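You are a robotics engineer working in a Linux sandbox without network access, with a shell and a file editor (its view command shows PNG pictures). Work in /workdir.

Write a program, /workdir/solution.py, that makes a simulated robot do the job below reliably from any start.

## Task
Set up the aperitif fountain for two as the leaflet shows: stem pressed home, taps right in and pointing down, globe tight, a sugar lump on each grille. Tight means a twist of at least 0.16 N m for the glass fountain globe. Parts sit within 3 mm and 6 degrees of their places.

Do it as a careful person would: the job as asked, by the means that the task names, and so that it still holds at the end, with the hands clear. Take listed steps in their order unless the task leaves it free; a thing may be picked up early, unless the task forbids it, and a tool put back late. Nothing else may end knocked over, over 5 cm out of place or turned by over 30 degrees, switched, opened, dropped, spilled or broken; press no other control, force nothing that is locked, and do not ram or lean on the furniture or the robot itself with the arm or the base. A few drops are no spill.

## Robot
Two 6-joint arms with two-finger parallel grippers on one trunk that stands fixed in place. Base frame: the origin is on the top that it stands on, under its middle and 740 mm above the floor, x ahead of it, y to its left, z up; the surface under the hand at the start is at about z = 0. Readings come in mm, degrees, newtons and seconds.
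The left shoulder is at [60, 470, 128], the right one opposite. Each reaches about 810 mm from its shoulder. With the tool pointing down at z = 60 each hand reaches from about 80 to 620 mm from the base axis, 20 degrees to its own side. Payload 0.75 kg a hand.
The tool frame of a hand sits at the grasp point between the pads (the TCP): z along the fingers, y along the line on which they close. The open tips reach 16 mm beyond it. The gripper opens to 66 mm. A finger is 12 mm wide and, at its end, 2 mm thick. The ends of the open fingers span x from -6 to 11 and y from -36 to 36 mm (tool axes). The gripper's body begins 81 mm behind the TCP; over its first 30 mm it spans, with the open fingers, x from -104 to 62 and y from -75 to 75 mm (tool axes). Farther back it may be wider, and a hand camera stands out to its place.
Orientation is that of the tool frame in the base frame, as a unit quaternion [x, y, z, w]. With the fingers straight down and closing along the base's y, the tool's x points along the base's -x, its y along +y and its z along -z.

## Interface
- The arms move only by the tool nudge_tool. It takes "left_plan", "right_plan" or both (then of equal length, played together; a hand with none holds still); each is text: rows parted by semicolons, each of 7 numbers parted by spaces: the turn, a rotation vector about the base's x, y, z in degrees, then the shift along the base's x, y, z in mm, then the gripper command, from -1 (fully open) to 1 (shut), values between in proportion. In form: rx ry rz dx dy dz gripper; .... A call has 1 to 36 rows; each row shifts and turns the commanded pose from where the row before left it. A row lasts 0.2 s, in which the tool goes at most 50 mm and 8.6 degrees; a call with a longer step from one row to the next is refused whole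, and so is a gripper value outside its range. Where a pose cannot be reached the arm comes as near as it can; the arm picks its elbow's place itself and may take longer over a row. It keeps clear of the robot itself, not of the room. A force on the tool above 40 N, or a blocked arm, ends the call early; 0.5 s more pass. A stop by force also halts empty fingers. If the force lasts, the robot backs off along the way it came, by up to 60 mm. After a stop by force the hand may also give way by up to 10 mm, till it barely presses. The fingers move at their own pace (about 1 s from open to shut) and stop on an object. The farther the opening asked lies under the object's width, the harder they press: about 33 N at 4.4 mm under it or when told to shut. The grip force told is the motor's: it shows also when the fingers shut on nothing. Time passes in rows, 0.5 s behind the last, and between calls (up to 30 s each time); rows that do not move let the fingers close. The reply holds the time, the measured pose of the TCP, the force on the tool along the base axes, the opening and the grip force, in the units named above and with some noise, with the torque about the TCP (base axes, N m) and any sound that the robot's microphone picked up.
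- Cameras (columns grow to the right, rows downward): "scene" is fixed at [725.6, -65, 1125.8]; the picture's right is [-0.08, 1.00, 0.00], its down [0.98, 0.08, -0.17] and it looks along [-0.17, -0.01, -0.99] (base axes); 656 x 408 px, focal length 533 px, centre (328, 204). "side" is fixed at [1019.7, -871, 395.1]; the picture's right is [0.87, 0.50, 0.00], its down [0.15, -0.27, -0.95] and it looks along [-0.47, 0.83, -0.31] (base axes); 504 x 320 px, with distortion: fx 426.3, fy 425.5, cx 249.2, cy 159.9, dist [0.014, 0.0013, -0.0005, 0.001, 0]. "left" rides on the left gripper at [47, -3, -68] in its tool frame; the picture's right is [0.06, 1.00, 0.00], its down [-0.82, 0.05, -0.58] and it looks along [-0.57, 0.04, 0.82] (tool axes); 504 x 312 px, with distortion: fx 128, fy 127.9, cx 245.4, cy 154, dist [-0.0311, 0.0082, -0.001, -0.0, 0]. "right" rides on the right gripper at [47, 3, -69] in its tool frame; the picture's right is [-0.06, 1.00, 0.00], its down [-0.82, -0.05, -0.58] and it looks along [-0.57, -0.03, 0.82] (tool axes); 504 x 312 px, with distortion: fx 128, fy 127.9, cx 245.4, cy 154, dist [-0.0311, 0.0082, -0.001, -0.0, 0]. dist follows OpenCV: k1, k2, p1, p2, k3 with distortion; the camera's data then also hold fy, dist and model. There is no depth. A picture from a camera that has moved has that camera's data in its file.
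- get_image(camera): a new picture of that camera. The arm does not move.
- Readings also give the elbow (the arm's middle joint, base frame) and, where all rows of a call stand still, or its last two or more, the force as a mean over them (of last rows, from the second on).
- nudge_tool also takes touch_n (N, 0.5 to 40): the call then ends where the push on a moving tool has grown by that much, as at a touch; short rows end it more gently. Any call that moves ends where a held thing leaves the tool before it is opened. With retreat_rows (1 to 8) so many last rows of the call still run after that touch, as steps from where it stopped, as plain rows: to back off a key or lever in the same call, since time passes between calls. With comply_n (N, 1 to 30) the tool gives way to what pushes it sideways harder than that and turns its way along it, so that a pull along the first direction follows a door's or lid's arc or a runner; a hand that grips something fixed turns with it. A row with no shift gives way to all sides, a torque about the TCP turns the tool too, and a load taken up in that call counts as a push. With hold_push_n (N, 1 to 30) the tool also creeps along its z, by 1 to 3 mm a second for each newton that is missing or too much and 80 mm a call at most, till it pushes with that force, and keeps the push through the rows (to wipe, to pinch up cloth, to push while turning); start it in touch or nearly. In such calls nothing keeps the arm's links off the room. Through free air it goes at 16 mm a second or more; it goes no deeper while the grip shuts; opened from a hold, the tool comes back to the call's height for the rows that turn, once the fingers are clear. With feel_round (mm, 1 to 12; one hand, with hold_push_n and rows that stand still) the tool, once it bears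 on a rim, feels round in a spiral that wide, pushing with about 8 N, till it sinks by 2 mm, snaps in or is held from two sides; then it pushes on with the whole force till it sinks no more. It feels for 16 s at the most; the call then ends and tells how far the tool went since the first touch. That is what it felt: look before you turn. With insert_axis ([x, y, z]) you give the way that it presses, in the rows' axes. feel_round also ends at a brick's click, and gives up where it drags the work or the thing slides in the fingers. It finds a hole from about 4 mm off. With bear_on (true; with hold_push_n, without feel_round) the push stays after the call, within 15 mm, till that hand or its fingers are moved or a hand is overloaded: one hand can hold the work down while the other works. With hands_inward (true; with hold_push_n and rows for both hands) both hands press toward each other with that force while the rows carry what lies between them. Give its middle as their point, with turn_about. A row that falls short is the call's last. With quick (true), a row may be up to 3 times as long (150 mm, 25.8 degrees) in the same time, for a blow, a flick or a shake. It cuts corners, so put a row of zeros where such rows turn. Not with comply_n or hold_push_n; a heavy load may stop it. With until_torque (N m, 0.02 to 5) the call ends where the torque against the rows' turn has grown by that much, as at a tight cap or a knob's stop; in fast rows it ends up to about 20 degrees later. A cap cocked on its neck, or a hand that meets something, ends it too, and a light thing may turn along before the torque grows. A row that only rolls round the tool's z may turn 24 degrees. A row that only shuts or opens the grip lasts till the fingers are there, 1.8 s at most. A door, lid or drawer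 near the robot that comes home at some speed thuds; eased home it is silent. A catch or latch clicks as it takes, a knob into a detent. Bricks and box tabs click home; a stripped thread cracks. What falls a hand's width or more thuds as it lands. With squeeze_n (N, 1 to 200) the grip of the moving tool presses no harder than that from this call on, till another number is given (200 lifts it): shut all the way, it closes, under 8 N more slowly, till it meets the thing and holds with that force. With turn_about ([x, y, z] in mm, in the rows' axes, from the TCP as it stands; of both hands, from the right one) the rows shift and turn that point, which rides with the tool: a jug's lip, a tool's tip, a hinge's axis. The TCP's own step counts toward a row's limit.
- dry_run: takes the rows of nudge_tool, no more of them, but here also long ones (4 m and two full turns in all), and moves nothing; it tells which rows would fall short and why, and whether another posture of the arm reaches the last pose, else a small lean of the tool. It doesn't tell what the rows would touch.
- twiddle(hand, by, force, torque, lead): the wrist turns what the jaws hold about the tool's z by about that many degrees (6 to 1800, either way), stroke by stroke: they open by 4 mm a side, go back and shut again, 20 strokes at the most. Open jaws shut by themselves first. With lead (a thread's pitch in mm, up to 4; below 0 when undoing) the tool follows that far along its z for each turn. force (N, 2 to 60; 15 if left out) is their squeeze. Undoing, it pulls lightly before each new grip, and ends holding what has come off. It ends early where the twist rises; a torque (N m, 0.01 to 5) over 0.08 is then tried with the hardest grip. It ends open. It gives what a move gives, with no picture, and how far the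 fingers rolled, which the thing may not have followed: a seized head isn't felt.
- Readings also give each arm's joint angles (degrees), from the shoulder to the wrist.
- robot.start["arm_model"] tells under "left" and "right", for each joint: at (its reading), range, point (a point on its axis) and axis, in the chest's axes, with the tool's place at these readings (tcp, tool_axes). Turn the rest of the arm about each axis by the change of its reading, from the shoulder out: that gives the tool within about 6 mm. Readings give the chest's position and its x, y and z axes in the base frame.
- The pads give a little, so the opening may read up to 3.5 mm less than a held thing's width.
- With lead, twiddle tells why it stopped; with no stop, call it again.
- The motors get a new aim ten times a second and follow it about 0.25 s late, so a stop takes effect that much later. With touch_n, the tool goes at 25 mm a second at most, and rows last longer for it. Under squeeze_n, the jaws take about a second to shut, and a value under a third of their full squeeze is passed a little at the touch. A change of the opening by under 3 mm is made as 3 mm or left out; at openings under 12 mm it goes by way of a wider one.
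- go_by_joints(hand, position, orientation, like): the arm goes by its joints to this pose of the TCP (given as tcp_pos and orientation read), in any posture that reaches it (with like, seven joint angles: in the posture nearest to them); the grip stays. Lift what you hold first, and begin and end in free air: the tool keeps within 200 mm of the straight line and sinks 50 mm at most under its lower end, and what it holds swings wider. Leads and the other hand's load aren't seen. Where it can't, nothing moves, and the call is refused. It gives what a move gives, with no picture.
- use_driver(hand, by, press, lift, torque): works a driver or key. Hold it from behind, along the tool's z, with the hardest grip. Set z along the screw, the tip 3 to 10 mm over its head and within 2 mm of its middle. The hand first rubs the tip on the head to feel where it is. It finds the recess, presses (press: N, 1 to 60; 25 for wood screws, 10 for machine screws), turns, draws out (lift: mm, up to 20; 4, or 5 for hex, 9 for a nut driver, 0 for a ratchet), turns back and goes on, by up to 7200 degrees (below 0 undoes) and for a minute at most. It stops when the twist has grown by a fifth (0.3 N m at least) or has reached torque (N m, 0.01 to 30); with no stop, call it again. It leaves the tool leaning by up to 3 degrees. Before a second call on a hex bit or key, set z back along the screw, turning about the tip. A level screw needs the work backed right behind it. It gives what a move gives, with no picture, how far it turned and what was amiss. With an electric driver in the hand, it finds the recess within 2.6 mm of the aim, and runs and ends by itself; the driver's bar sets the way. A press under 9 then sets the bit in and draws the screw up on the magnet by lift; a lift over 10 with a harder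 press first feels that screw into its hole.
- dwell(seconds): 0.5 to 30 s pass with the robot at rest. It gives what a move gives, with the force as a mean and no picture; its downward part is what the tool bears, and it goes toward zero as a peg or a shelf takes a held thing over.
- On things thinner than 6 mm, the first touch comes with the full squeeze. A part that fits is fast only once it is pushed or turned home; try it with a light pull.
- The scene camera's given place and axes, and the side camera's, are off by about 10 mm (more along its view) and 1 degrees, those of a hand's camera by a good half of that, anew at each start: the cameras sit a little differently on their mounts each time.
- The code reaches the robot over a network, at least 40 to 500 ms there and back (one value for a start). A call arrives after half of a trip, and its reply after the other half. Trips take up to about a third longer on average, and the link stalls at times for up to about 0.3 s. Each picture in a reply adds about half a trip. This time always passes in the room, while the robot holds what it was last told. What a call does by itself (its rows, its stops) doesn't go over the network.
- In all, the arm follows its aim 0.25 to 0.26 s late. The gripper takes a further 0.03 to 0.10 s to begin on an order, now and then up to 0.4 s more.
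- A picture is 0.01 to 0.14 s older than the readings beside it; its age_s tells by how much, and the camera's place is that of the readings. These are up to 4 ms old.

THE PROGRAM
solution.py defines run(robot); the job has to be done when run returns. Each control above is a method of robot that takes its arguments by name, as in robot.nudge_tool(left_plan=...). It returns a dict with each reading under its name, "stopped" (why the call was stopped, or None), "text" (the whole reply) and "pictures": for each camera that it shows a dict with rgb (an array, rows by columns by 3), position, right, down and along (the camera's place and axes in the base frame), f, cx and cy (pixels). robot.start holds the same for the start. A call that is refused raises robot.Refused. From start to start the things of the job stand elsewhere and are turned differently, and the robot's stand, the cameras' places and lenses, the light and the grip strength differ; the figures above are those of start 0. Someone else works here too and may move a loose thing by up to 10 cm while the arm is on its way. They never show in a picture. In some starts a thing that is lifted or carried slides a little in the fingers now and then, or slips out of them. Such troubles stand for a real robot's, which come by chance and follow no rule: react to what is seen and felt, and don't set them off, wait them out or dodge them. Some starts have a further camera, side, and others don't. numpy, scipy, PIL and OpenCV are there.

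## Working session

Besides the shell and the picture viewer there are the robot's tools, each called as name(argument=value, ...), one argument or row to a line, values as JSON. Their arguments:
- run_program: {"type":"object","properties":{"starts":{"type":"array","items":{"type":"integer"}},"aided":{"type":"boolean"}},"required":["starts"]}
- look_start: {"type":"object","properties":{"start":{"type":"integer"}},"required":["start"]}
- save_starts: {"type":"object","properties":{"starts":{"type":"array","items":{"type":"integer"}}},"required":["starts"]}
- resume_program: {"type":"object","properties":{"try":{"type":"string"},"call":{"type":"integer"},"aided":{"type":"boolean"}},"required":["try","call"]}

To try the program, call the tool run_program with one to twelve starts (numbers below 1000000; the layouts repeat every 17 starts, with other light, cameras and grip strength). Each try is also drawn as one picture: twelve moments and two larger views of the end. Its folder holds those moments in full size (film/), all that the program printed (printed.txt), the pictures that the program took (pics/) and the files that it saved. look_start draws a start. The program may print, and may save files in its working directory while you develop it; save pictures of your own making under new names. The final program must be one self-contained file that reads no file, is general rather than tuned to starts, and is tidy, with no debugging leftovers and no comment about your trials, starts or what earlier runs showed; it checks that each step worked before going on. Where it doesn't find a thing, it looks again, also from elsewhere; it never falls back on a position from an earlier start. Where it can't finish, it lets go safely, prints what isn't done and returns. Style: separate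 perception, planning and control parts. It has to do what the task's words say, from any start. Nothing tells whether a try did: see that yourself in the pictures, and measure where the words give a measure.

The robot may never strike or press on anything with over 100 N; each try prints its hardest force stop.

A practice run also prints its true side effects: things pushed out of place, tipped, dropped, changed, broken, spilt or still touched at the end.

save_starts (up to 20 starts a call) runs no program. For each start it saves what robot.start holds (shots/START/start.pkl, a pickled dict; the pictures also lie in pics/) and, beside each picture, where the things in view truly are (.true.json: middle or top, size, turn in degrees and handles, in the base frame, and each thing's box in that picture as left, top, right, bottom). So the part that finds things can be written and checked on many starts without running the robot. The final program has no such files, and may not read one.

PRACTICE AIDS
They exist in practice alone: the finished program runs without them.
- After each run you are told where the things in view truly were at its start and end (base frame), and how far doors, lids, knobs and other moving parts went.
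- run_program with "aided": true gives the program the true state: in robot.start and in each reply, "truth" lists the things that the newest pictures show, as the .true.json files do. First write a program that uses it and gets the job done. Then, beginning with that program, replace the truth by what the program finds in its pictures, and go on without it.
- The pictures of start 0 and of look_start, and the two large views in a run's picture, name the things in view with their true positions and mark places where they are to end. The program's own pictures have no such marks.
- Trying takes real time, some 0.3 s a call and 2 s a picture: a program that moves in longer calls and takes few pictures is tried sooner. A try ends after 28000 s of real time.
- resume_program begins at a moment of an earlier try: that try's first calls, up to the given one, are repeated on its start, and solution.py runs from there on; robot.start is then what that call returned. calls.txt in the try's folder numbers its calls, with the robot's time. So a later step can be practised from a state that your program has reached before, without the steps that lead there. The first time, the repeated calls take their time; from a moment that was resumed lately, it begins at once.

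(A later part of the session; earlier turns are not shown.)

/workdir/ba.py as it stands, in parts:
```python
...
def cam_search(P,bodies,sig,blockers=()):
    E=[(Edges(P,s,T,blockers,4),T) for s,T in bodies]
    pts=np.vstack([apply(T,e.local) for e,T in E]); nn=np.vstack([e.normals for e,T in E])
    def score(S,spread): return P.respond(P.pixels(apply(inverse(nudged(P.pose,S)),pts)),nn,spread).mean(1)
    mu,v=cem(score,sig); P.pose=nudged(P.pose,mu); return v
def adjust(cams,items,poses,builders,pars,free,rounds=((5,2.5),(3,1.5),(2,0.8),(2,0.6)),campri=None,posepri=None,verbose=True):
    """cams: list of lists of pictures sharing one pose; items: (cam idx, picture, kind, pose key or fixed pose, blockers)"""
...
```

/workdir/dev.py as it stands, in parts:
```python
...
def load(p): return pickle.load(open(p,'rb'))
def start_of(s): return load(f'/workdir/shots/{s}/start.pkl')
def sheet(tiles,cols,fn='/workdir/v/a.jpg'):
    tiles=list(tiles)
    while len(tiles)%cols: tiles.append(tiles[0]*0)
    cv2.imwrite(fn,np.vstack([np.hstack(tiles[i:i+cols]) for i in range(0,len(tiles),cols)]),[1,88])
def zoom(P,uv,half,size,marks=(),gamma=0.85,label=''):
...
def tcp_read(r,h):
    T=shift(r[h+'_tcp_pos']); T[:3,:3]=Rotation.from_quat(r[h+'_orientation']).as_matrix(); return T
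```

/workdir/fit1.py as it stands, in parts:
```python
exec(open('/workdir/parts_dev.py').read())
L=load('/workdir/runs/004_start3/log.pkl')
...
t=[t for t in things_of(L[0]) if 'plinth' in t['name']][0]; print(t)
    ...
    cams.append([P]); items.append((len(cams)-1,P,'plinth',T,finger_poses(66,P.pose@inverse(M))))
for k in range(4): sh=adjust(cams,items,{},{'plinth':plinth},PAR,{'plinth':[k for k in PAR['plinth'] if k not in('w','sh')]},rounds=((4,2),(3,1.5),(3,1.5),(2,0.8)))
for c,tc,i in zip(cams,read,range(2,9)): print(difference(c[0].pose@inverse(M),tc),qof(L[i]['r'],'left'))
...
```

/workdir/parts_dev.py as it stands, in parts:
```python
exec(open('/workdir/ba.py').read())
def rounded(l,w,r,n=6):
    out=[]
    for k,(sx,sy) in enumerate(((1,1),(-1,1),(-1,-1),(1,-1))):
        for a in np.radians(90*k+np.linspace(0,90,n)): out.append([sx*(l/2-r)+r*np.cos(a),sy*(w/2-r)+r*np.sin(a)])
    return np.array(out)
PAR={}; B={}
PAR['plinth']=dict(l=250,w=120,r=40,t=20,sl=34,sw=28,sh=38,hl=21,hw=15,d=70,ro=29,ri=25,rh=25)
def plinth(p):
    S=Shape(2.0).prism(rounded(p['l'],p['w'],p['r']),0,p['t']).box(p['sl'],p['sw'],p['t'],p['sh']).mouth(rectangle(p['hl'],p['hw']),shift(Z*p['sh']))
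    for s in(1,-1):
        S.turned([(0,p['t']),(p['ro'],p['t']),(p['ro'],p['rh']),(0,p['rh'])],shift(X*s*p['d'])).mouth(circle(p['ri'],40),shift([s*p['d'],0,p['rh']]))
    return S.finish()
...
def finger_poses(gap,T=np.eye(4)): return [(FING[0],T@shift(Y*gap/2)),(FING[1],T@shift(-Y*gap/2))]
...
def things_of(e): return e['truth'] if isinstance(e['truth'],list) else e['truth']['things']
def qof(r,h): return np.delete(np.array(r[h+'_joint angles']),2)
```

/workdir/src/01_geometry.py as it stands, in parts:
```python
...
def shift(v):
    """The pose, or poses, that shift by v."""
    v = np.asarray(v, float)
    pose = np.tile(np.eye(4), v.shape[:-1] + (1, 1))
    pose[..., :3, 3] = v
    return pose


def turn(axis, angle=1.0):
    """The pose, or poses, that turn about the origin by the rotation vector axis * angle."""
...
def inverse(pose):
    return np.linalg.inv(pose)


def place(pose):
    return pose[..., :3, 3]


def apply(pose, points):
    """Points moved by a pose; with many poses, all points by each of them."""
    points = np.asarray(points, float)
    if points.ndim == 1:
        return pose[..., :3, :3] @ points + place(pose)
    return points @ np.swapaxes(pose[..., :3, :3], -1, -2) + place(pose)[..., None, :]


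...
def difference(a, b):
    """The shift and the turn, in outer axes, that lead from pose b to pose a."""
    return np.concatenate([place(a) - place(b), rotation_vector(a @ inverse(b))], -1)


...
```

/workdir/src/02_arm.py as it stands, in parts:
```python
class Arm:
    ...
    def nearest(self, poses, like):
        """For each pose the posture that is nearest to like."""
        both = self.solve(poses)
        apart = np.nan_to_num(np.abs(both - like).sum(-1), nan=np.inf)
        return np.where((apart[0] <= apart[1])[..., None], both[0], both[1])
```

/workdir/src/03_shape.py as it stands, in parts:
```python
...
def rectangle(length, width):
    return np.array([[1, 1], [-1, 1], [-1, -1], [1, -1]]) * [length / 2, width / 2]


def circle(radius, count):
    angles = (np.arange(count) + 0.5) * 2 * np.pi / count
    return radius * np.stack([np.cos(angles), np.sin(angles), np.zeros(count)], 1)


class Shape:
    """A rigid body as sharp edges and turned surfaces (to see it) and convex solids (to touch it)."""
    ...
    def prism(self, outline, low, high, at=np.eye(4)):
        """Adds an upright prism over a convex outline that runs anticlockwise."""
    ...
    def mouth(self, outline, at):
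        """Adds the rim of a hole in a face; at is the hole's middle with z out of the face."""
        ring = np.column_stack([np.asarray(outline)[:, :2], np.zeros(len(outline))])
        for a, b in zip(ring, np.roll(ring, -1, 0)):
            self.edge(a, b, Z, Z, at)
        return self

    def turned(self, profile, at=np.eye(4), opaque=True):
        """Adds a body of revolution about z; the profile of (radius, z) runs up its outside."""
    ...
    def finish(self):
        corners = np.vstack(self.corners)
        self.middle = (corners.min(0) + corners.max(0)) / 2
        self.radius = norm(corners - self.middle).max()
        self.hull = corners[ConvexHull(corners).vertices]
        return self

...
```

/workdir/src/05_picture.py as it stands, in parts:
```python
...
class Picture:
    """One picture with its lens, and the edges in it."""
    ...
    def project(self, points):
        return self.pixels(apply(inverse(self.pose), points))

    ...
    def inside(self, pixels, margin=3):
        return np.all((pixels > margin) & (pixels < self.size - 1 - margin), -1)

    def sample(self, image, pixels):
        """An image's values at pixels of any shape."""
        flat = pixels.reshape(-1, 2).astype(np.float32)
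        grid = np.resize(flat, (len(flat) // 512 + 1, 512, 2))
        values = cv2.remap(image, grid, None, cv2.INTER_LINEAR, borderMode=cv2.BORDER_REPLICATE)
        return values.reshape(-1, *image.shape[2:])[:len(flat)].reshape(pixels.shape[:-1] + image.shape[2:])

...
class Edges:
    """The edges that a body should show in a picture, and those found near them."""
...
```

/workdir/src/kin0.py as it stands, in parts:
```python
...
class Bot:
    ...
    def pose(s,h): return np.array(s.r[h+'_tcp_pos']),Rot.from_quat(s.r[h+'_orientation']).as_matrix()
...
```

View /workdir/v/a.jpg

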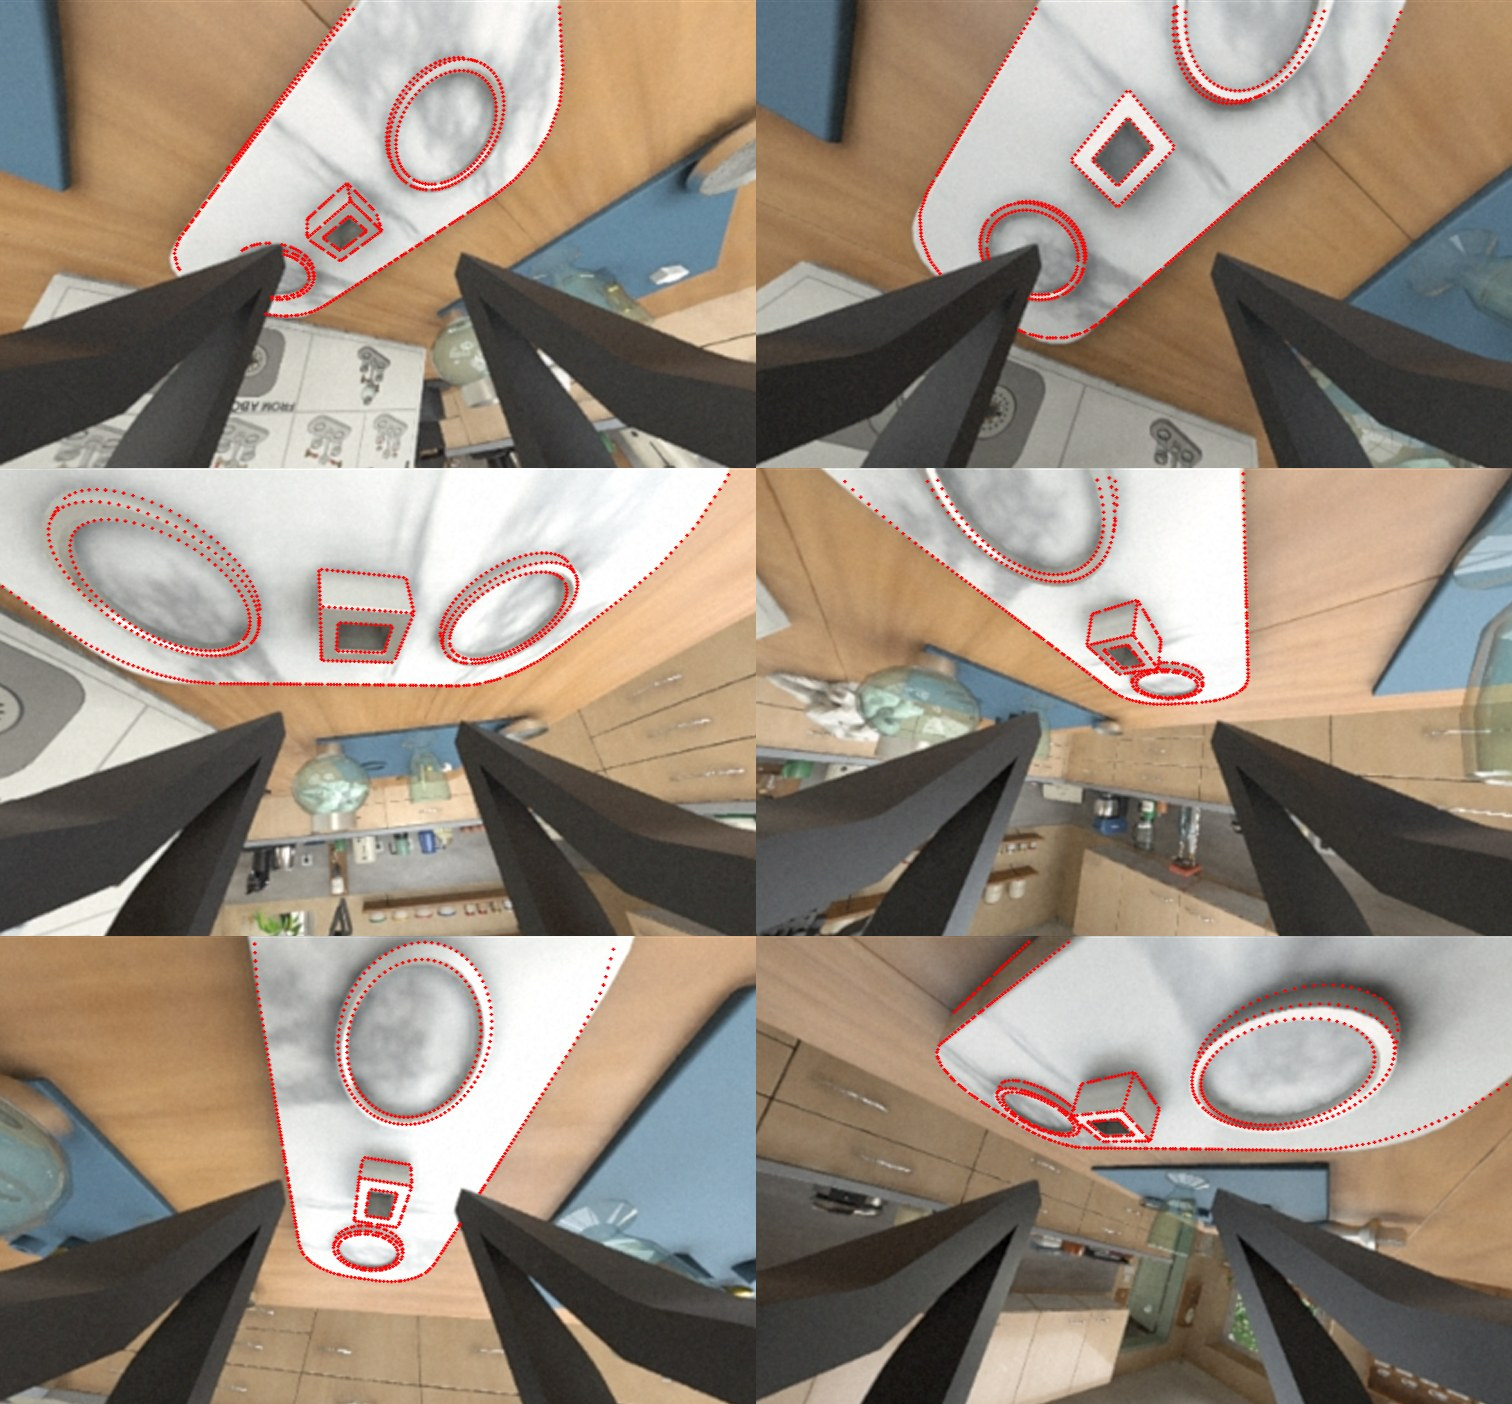

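```bash
cd /workdir; cat >> fit1.py <<'E'
g=np.stack(np.meshgrid(np.arange(-140,140,0.35),np.arange(-75,75,0.35)),-1); t=[]
for _,P,_,_,b in items[:6]:
    im=P.sample(P.rgb,P.project(apply(T,np.concatenate([g,g[...,:1]*0+19.5],-1).reshape(-1,3))).reshape(g.shape))[...,::-1].astype(np.uint8).copy()
    for r,c in((30,(0,0,255)),(44,(255,0,0))): cv2.polylines(im,[((rounded(250,120,r,12)+[140,75])/0.35).astype(np.int32)],True,c,1)
    t.append(im)
sheet(t,2)
E
python3 fit1.py >/dev/null
```

```text
(no output)
```

View /workdir/v/a.jpg

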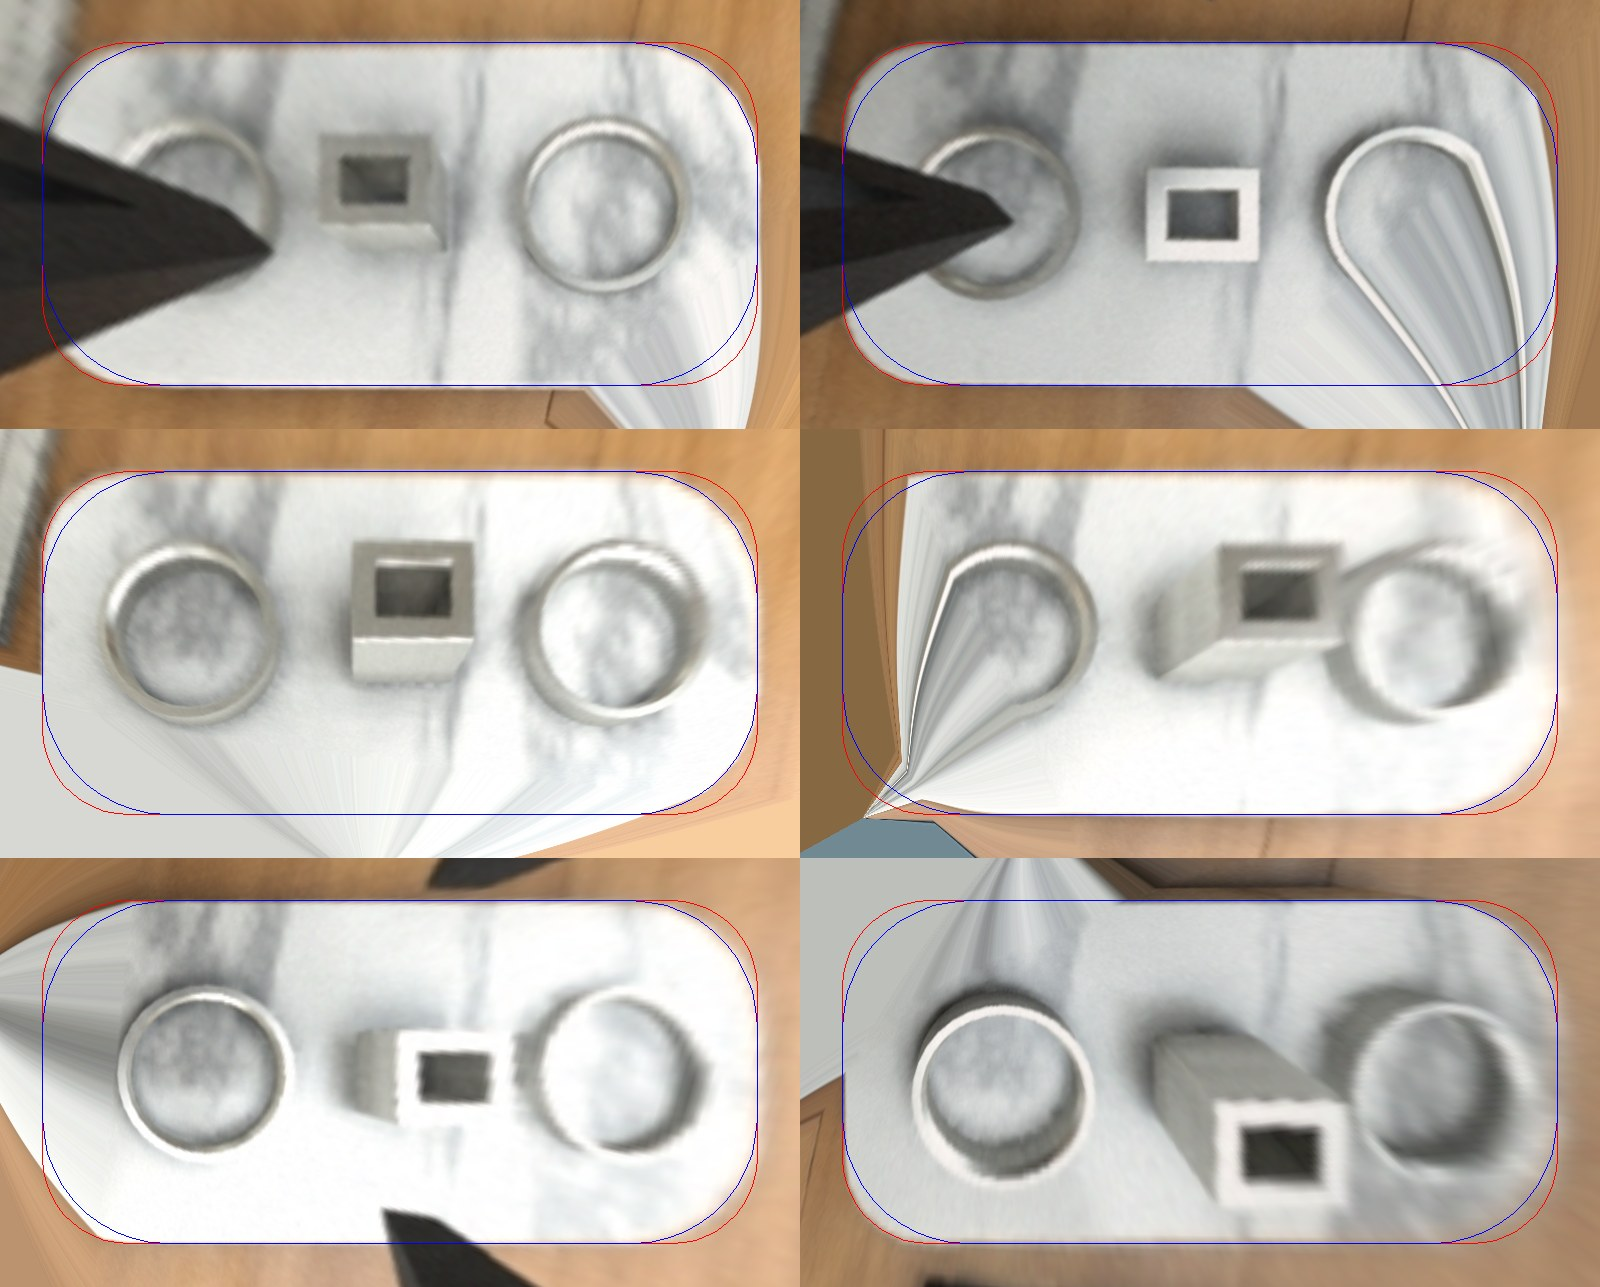

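```bash
cd /workdir; cat > fit2.py <<'E'
src=open('/workdir/fit1.py').read()
exec(src[:src.index('for k in range(4)')])
for k in range(28): PAR['plinth']['o%d'%k]=0.
PAR['plinth']['r']=38; PAR['plinth']['b']=0.
def plinth(p):
    o=rounded(250,120,38,7); ang=np.radians([90*k+a for k in range(4) for a in np.linspace(0,90,7)])
    o=o+np.stack([np.cos(ang),np.sin(ang)],1)*np.array([p['o%d'%k] for k in range(28)])[:,None]
    S=Shape(2.0).prism(o,0,p['t']).box(p['sl'],p['sw'],p['t'],p['sh']).mouth(rectangle(p['hl'],p['hw']),shift(Z*p['sh']))
    for s in(1,-1):
        S.turned([(0,p['t']),(p['ro'],p['t']),(p['ro'],p['rh']),(0,p['rh'])],shift(X*s*p['d'])).mouth(circle(p['ri'],40),shift([s*p['d'],0,p['rh']]))
    return S.finish()
for k in range(3): sh=adjust(cams,items,{},{'plinth':plinth},PAR,{'plinth':[k for k in PAR['plinth'] if k not in('w','sh','l','r','d','b')]},rounds=((5,3),(3,1.5),(3,1.5),(2,0.8)))
print(np.array([PAR['plinth']['o%d'%k] for k in range(28)]).reshape(4,7))
for c,tc,i in zip(cams,read,range(2,9)): print(difference(c[0].pose@inverse(M),tc),qof(L[i]['r'],'left'))
sheet([zoom(P,(252,130),210,(756,468),[(Edges(P,sh['plinth'],T,b).pixels,(0,0,255))]) for _,P,_,_,b in items[1:7]],2)
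E
python3 fit2.py | tail -14
```

```text
{'plinth': '0.47 0.60'}
{'plinth': '0.31 0.50'}
plinth {'t': '18.84~0.07', 'sl': '33.68~0.08', 'sw': '27.30~0.09', 'hl': '20.95~0.16', 'hw': '14.96~0.14', 'ro': '28.29~0.03', 'ri': '25.04~0.03', 'rh': '24.29~0.06', 'o0': '0.70~0.22', 'o1': '-1.22~0.33', 'o2': '-2.03~0.27', 'o3': '-2.94~0.24', 'o4': '-1.79~0.36', 'o5': '-1.46~0.65', 'o6': '1.07~0.11', 'o7': '0.65~0.11', 'o8': '1.73~0.19', 'o9': '3.96~0.25', 'o10': '5.05~0.29', 'o11': '4.69~0.29', 'o12': '2.08~0.23', 'o13': '0.75~0.15', 'o14': '0.55~0.17', 'o15': '1.75~0.22', 'o16': '3.54~0.21', 'o17': '4.07~0.20', 'o18': '3.53~0.19', 'o19': '1.67~0.18', 'o20': '0.23~0.09', 'o21': '-0.87~0.09', 'o22': '-2.46~0.19', 'o23': '-2.90~0.20', 'o24': '-3.08~0.21', 'o25': '-2.35~0.24', 'o26': '-1.62~0.27', 'o27': '0.39~0.19'}
[[ 0.7  -1.22 -2.03 -2.94 -1.79 -1.46  1.07]
 [ 0.65  1.73  3.96  5.05  4.69  2.08  0.75]
 [ 0.55  1.75  3.54  4.07  3.53  1.67  0.23]
 [-0.87 -2.46 -2.9  -3.08 -2.35 -1.62  0.39]]
[  2.28 -10.19  21.96  -5.59  -5.68  -1.68] [ 40.3  61.9  17.9  15.2 102.5 -99.8]
[-5.89 -7.69  1.63 -2.61 -1.01 -2.91] [ 55.   56.6  27.4 -10.2  98.  -93.9]
[ 1.45 -1.12  5.   -2.06 -3.47  0.53] [ 39.9  34.1  74.   32.   53.9 -72.3]
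[-3.55 -1.52  8.52 -1.23 -2.77 -0.54] [ 47.3  17.6 104.3   3.2  15.5   4.2]
[-4.68 -8.46  1.75 -2.49 -0.51 -2.35] [51.7 37.7 62.1 -5.8 71.7 47.4]
[ -7.87  -6.52 -15.04   0.08   3.24  -3.65] [ 67.5  51.7  46.6 -51.5  93.3 123.1]
[-6.13 -9.    0.49 -3.05 -0.14 -3.  ] [ 54.6  48.9  41.8 -13.4  87.6 130.9]
```

View /workdir/v/a.jpg

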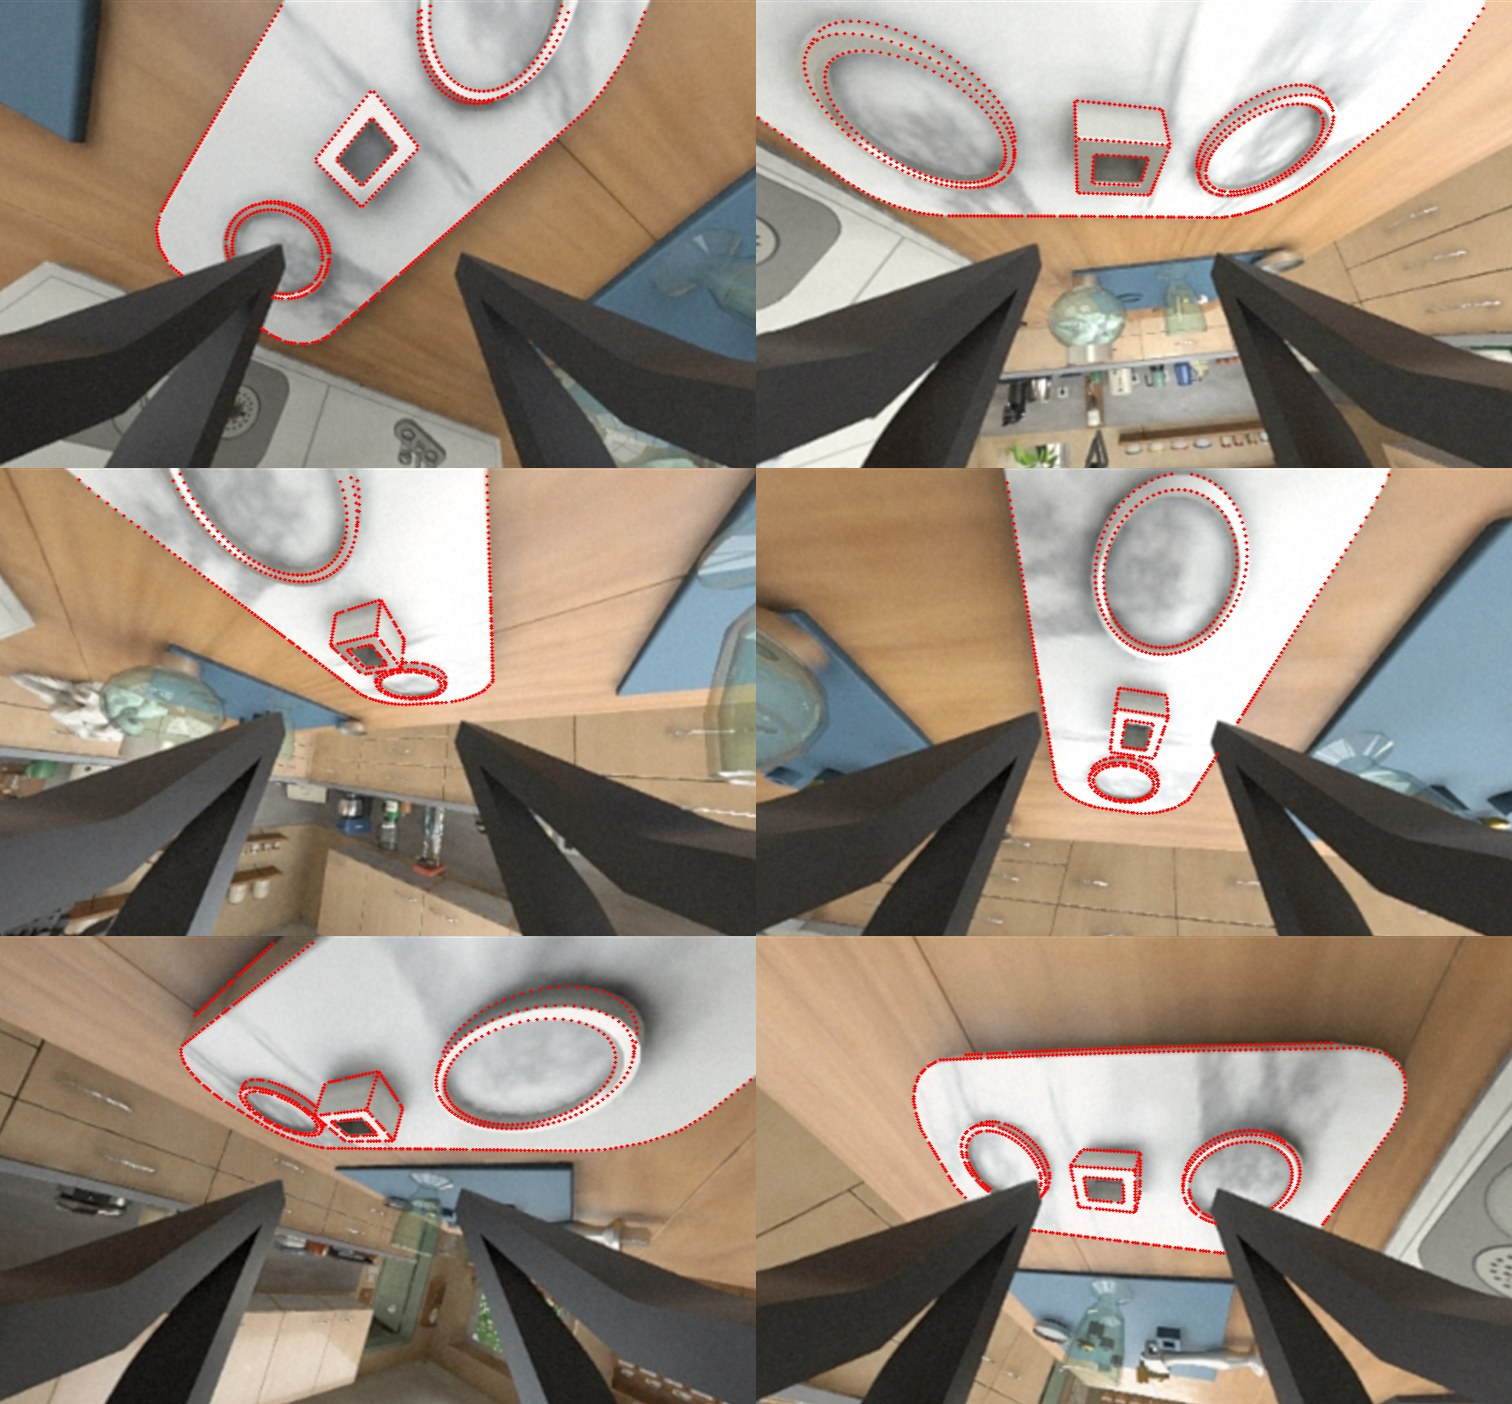

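```bash
cd /workdir; python3 - <<'E'
s=open('parts_dev.py').read()
s=s.replace("""    for k,(sx,sy) in enumerate(((1,1),(-1,1),(-1,-1),(1,-1))):
""","""    R=np.broadcast_to(r,2)
    for k,(sx,sy) in enumerate(((1,1),(-1,1),(-1,-1),(1,-1))):
        r=R[int(sx<0)]
""").replace("def rounded(l,w,r,n=6)","def rounded(l,w,r,n=7)")
s=s.replace("r=40,t=20,sl=34,sw=28,sh=38,hl=21,hw=15,d=70,ro=29,ri=25,rh=25","r=45,r2=28,t=19,sl=33.7,sw=27.3,sh=38,hl=21,hw=15,d=70,ro=28.3,rb=28.5,ri=25,rh=24.3")
s=s.replace("rounded(p['l'],p['w'],p['r'])","rounded(p['l'],p['w'],(p['r'],p['r2']))").replace("(0,p['t']),(p['ro'],p['t']),","(0,p['t']),(p['rb'],p['t']),")
open('parts_dev.py','w').write(s)
E
cat > fit2.py <<'E'
src=open('/workdir/fit1.py').read()
exec(src[:src.index('for k in range(4)')])
for k in range(2): sh=adjust(cams,items,{},{'plinth':plinth},PAR,{'plinth':[k for k in PAR['plinth'] if k not in('w','sh')]},rounds=((5,3),(3,1.5),(3,1.5),(2,0.8)))
arm=Arm(start_of(3),'left')
for c,tc,i in zip(cams,read,range(2,9)):
    q=qof(L[i]['r'],'left'); print(arm.nearest(c[0].pose@inverse(M),q)-q,q,L[i]['qcmd']-q, difference(arm.tcp(q),tc))
pickle.dump((M,[c[0].pose for c in cams]),open('/workdir/v/fit2.pkl','wb'))
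E
python3 fit2.py | tail -9
```

```text
{'plinth': '0.29 0.51'}
plinth {'l': '250.85~0.16', 'r': '45.11~0.22', 'r2': '29.23~0.19', 't': '19.42~0.07', 'sl': '33.81~0.09', 'sw': '27.35~0.08', 'hl': '21.00~0.16', 'hw': '14.92~0.14', 'd': '70.17~0.05', 'ro': '28.14~0.03', 'rb': '28.84~0.04', 'ri': '25.11~0.03', 'rh': '24.43~0.06'}
[  0.07 -10.87  17.24   0.91 -13.62  -5.35] [ 40.3  61.9  17.9  15.2 102.5 -99.8] [ 0.35 -4.39  8.52 -0.6  -6.3  -1.41] [-0.01 -0.17 -0.08  0.01 -0.07 -0.05]
[ 0.39 -5.09  9.34  1.34 -7.66 -1.35] [ 55.   56.6  27.4 -10.2  98.  -93.9] [ 0.44 -3.24  4.72 -0.93 -4.35  1.03] [-0.45 -0.23  0.36 -0.12 -0.08 -0.09]
[ 0.04 -2.29  3.87  2.06 -5.18 -3.41] [ 39.9  34.1  74.   32.   53.9 -72.3] [ 0.38  0.18  0.48 -0.54 -1.69  0.52] [-0.18 -0.35 -0.48  0.03 -0.02 -0.02]
[ 0.62 -1.51  2.57 -2.38 -4.69  1.9 ] [ 47.3  17.6 104.3   3.2  15.5   4.2] [ 0.49  0.95 -0.4  -3.12 -0.22  3.42] [-0.22  0.   -0.42  0.22  0.07 -0.09]
[ 0.3  -1.6   2.78  1.69 -4.13 -2.18] [51.7 37.7 62.1 -5.8 71.7 47.4] [ 0.13  1.44 -1.45 -0.2   0.8   0.3 ] [-0.09  0.07  0.26  0.07  0.07 -0.07]
[ 0.56 -1.01  3.53  2.12 -3.65 -1.32] [ 67.5  51.7  46.6 -51.5  93.3 123.1] [-0.04  1.59 -0.72  0.72 -0.11  0.11] [-0.39 -0.28  0.07  0.07  0.09 -0.07]
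[ 0.41 -2.92  5.24  1.77 -5.52 -1.82] [ 54.6  48.9  41.8 -13.4  87.6 130.9] [-0.56 -0.64  0.95  1.06 -1.29 -0.17] [ 0.32 -0.38  0.33 -0.04 -0.   -0.  ]
```

```bash
cd /workdir; cat > t1.py <<'E'
exec(open('/workdir/parts_dev.py').read())
L=load('/workdir/runs/007_start0/log.pkl')
t=[]
for i in range(14,len(L)):
    e=L[i]; P=Picture(e['cam'],e['pic'])
    for h in('left','right'):
        if h==e['cam']: continue
        T=tcp_read(e['r'],h); c=apply(T,[-10,0,-90]); d=apply(inverse(P.pose),c)[2]; uv=P.project(c)
        if d>0 and P.inside(uv,10):
            print(i,e['cam'],h,round(d),apply(inverse(T),place(P.pose)))
            box=Shape(4).box(166,150,-111,-81,shift([-21,0,0])).rims[:,0]
            t.append(zoom(P,uv,150*P.focal[0]/d,480,[(P.project(apply(T,box)),(0,0,255)),(P.project(apply(T,np.array([[0,0,0],[0,0,-200],[47,0,-68.]]))),(0,255,0))],0.55,f'{i}{h}'))
sheet(t[:12],4)
E
python3 t1.py
```

```text
14 left right 216 [  89.65 -177.94   -8.19]
15 side left 1078 [-523.88  566.92  741.07]
15 side right 941 [ 246.3   936.1  -208.06]
16 left right 204 [-133.31 -145.25   -8.13]
17 side left 1076 [-515.95  566.88  743.9 ]
17 side right 948 [ 959.36   98.21 -229.95]
18 left right 200 [-197.89  -10.3   -14.84]
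19 side left 1076 [-515.62  566.67  743.52]
19 side right 949 [ 745.16 -610.13 -242.98]
20 left right 203 [-147.12  135.99  -20.76]
21 side left 1076 [-515.29  567.01  743.  ]
21 side right 943 [  82.02 -959.29 -241.11]
22 left right 209 [ -9.87 199.83 -22.16]
23 side left 1075 [-517.48  564.78  742.74]
23 side right 938 [-618.74 -741.67 -229.05]
24 left right 215 [133.9  145.93 -17.36]
25 side left 1075 [-515.87  566.59  742.22]
25 side right 934 [-965.45  -85.79 -210.46]
26 left right 217 [180.49 -74.92  -9.09]
27 side left 1075 [-518.99  565.62  740.38]
27 side right 937 [-414.14  877.72 -202.13]
```

View /workdir/v/a.jpg

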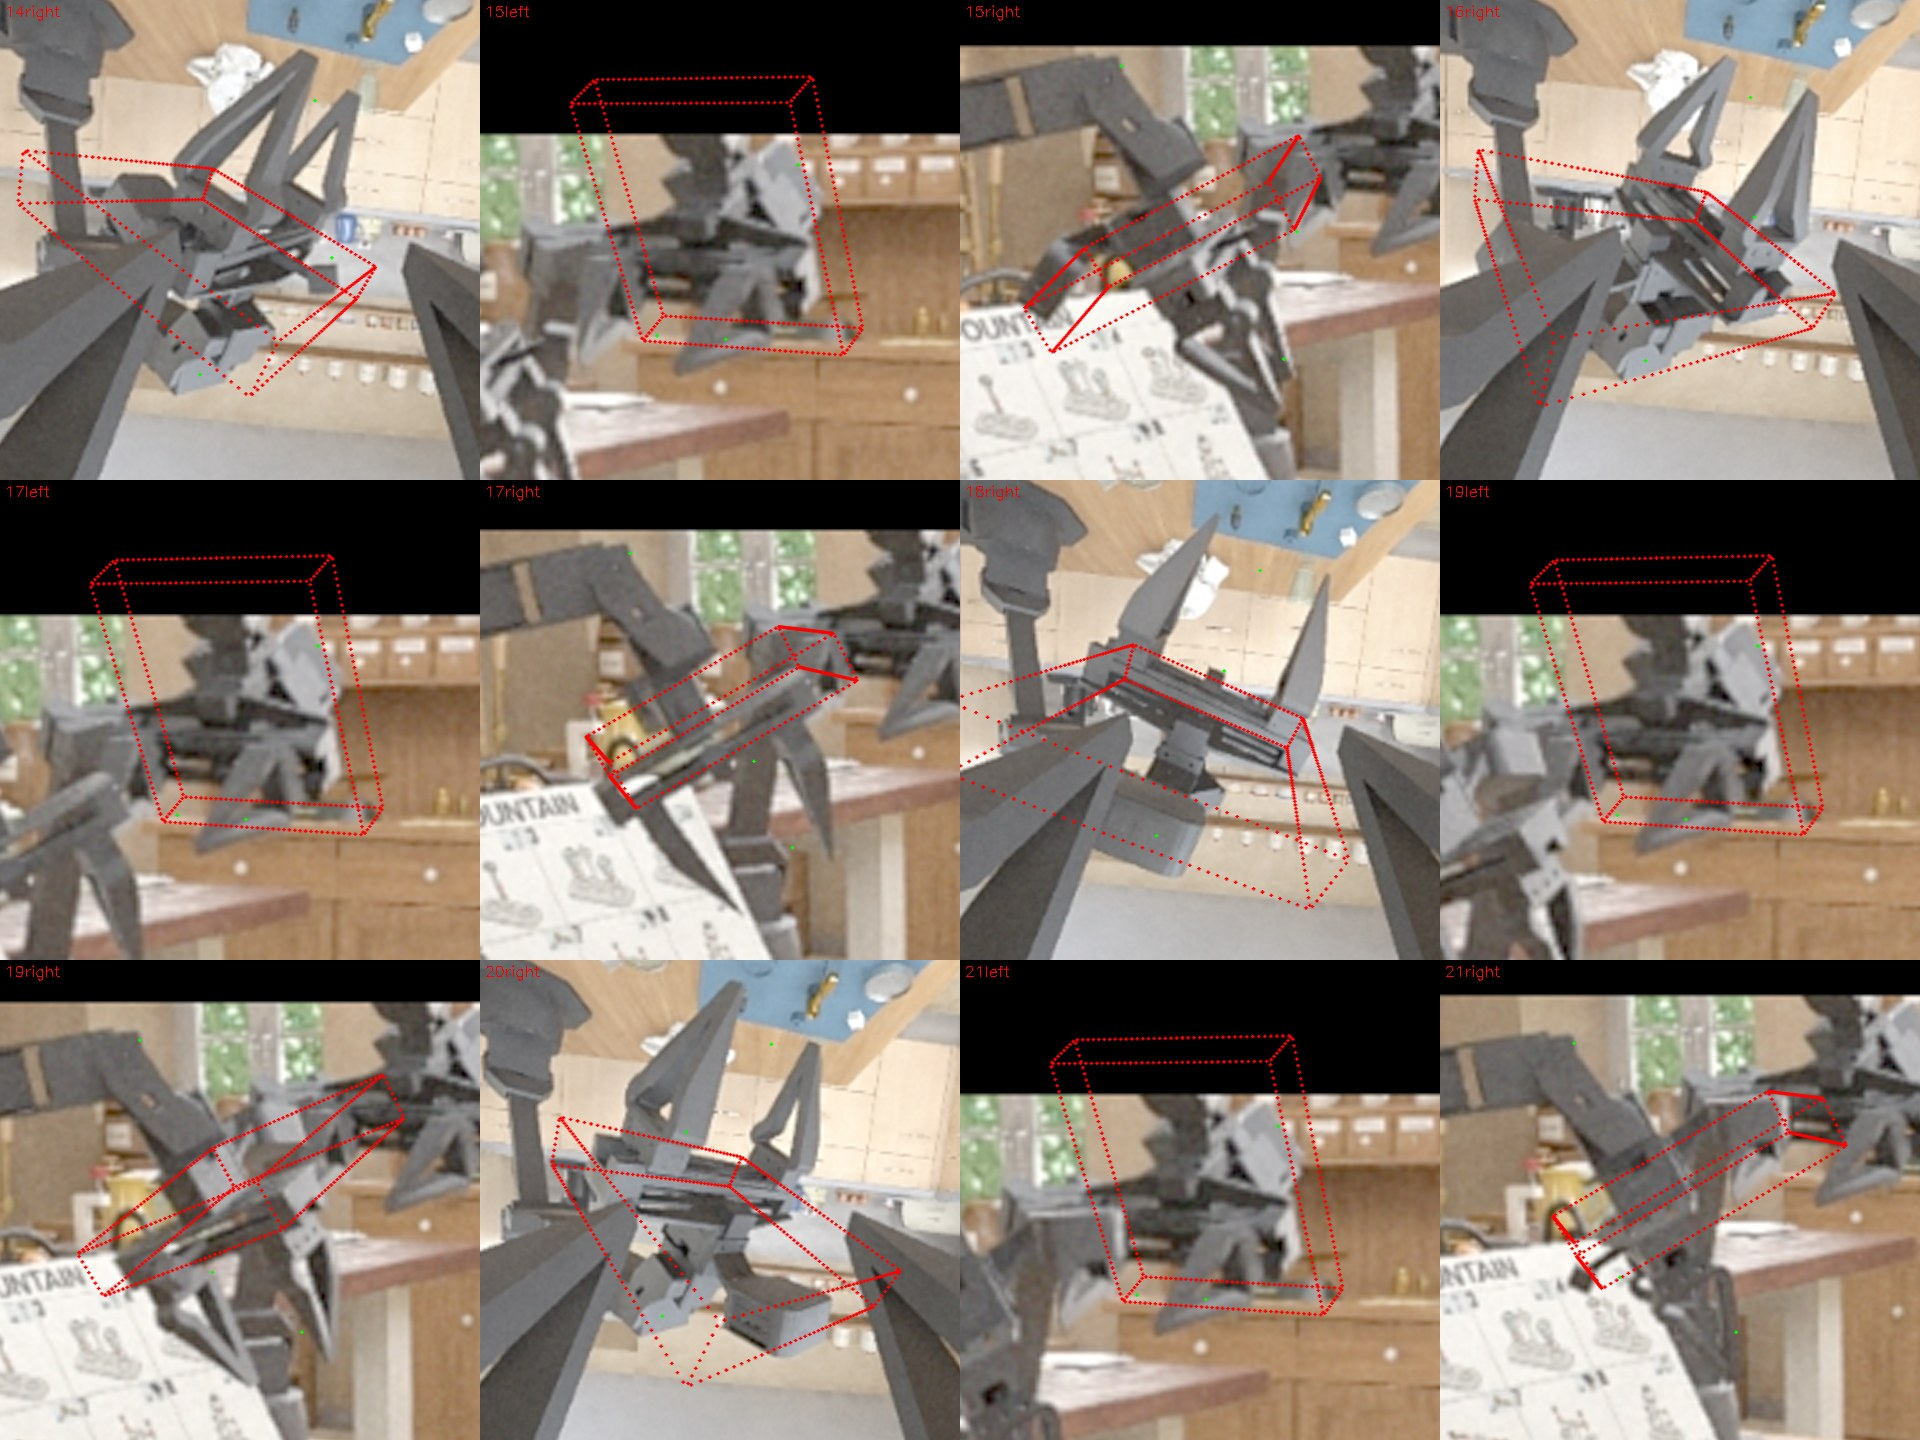

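```bash
cd /workdir; python3 - <<'E'
s=open('parts_dev.py').read()
s=s.replace("r=45,r2=28,t=19,sl=33.7,sw=27.3,sh=38,hl=21,hw=15,d=70,ro=28.3,rb=28.5,ri=25,rh=24.3","r=45,r2=29,t=19.5,sl=33.8,sw=27.4,sh=38,hl=21,hw=15,d=70,ro=28.1,rb=28.8,ri=25.1,rh=24.4")
open('parts_dev.py','w').write(s)
E
cat > fit3.py <<'E'
exec(open('/workdir/parts_dev.py').read())
L=load('/workdir/runs/004_start3/log.pkl'); M,known=load('/workdir/v/fit2.pkl')
th={}
for e in L[:54]:
    for t in things_of(e):
        if 'size' in t: th.setdefault(t['name'],t)
def flat(t): return shift(np.array(t['centre'])*[1,1,0])@turn(Z,t['yaw'])
print(th['board with fountain stem'])
poses={'b1':flat(th['board with fountain stem']),'p':flat(th['marble fountain plinth'])}
SB=B['board'](PAR['board']); SP=plinth(PAR['plinth'])
cams=[];items=[];idx=[];read=[]
for i in range(2,54):
    e=L[i]
    if e['cam']!='left': continue
    P=Picture('left',e['pic']); tc=tcp_read(e['r'],'left'); best=None
    if i<9: P.pose=known[i-2]
    else:
        for k in range(3):
            P.pose=tc@M; v=cam_search(P,[(SB,poses['b1']),(SP,poses['p'])],[8,8,8,3,3,3],finger_poses(66,tc)); v=cam_search(P,[(SB,poses['b1']),(SP,poses['p'])],[3,3,3,1,1,1],finger_poses(66,P.pose@inverse(M)))
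            if best is None or v>best[0]: best=(v,P.pose)
        P.pose=best[1]
    cams.append([P]); idx.append(i); read.append(tc); f=finger_poses(66,P.pose@inverse(M))
    items+=[(len(cams)-1,P,'board','b1',f+[('plinth','p')]),(len(cams)-1,P,'plinth','p',f)]
for k in range(2): sh=adjust(cams,items,poses,{k:B[k] for k in('board','plinth')},PAR,{'board':['l','w','t']},rounds=((5,3),(3,1.5),(3,1.5),(2,0.8)),posepri={'b1':[1,1,.01,.01,.01,1],'p':[.3,.3,.01,.01,.01,.3]})
for c,tc,i in zip(cams,read,idx): print(i,difference(c[0].pose@inverse(M),tc),qof(L[i]['r'],'left'))
t=[]
for n,c in enumerate(cams[7:]):
    P=c[0]; f=finger_poses(66,P.pose@inverse(M)); t.append(zoom(P,(252,130),252,(504,270),[(Edges(P,sh['board'],poses['b1'],f,4).pixels,(0,0,255)),(Edges(P,sh['plinth'],poses['p'],f,4).pixels,(0,255,0))],label=idx[7+n]))
sheet(t,4)
pickle.dump((M,{i:c[0].pose for i,c in zip(idx,cams)},poses),open('/workdir/v/fit3.pkl','wb'))
E
time python3 fit3.py | tail -34
```

```text
{'board': '0.31 0.71', 'plinth': '0.52 0.56'}
{'board': '0.32 0.70', 'plinth': '0.51 0.56'}
{'board': '0.22 0.64', 'plinth': '0.34 0.45'}
board {'l': '287.95~0.41', 'w': '267.70~0.33', 't': '7.44~0.05'}
2 [ 2.83 -8.83 21.8  -6.47 -5.38 -1.96] [ 40.3  61.9  17.9  15.2 102.5 -99.8]
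3 [-5.72 -6.21  2.08 -3.75 -0.72 -3.43] [ 55.   56.6  27.4 -10.2  98.  -93.9]
4 [ 1.52 -0.34  5.16 -2.63 -3.41  0.34] [ 39.9  34.1  74.   32.   53.9 -72.3]
5 [-3.4  -1.36  8.07 -1.69 -2.83 -0.8 ] [ 47.3  17.6 104.3   3.2  15.5   4.2]
6 [-4.64 -7.4   1.89 -3.28 -0.48 -2.78] [51.7 37.7 62.1 -5.8 71.7 47.4]
7 [ -8.04  -6.33 -15.17   0.2    3.06  -4.03] [ 67.5  51.7  46.6 -51.5  93.3 123.1]
8 [-6.28 -8.7   0.55 -3.26 -0.13 -3.48] [ 54.6  48.9  41.8 -13.4  87.6 130.9]
9 [ 2.42  6.11 -0.13  0.19 -4.11  2.45] [  6.7  29.4  90.5  66.   69.5 -61.1]
10 [-1.02 -5.13  0.46 -3.32 -2.1  -2.4 ] [27.7 31.5 62.3  2.5 86.1 97.2]
13 [-11.52  -3.16 -10.21   0.38   3.36  -2.71] [ 58.2  18.4 108.7 -75.1  60.8 140.7]
14 [ 0.18 -3.27 -0.36 -3.9  -3.9   1.33] [ 11.1  57.3  37.7  46.7 115.3 152.5]
17 [ 1.28  2.49  2.02 -1.17 -4.44  1.51] [  1.   57.4  40.5  52.3  86.6 -78.6]
20 [-32.07  58.52  23.08   3.15  -5.02   3.81] [  7.1  35.7  83.5  54.7  40.7 -77.9]
23 [-3.37  2.2   7.77 -1.01 -3.65 -1.53] [ 17.6  38.9  64.1   5.7  56.4 -36.2]
26 [  6.58 -28.36 -12.44   4.23   2.2    2.22] [ 27.6  37.4  72.5 -43.4  52.9  74.9]
29 [-30.41  26.76   6.88   4.26  -3.5    4.63] [ -18.1   31.4   96.9   77.8   57.8 -110.8]
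32 [-0.27  3.99  1.18 -1.01 -5.08  0.45] [-11.9  55.6  39.7  37.2  95.1 -55.4]
33 [ 21.82  -1.6  -14.81  -2.33   7.49  -2.63] [-4.7 40.7 61.1  6.6 79.4 78.2]
36 [-2.13 -6.17 -9.08 -1.42  3.54 -1.02] [ 21.8  41.1  74.9 -58.5  80.2 112.7]
39 [-2.88 12.36  5.11  1.16 -4.04  1.41] [  6.1  23.7  95.7  45.2  38.6 -87.5]
40 [-9.73 11.51 14.33 -0.77 -4.   -0.34] [ 16.6  41.1  57.9   5.3  81.1 -85.5]
41 [-8.28 -5.12  1.58 -1.45 -1.04 -3.43] [ 19.8  20.4 103.2 -46.6  21.   57.4]
44 [ -5.12 -21.68   2.33  -0.05   0.66  -0.7 ] [ 22.1  33.7  75.  -28.5  63.8  73.1]
45 [-1.16 -6.48 -5.87 -4.31 -0.02 -2.71] [  32.4   26.9   80.3   -6.6   99.1 -134.7]
46 [ 3.22  2.   -2.17 -0.63 -4.53  1.09] [   2.4   14.5  109.2   44.5   73.8 -125.7]
47 [ 1.97 -2.43 -2.95 -3.75 -3.53 -0.37] [  11.4   37.4   69.4   24.8  111.2 -125.3]
48 [-0.58  9.55  0.51  2.73 -2.71  2.15] [ -5.9  -0.5 134.8  69.9  49.8 -86.9]
49 [-2.51 -4.98 -3.72 -3.83 -1.96 -2.08] [22.7 24.8 83.3  1.4 92.  -1.6]
52 [-11.36  -8.07  -3.91  -1.42   1.28  -3.39] [ 44.   -4.6 130.2 -53.5  45.8  94.7]
53 [  3.65  11.69  17.   -12.98   2.74  -0.73] [ 38.7  27.5  84.2 -22.4  94.6 117.8]
real	0m18.328s
user	0m18.739s
sys	0m0.944s
```

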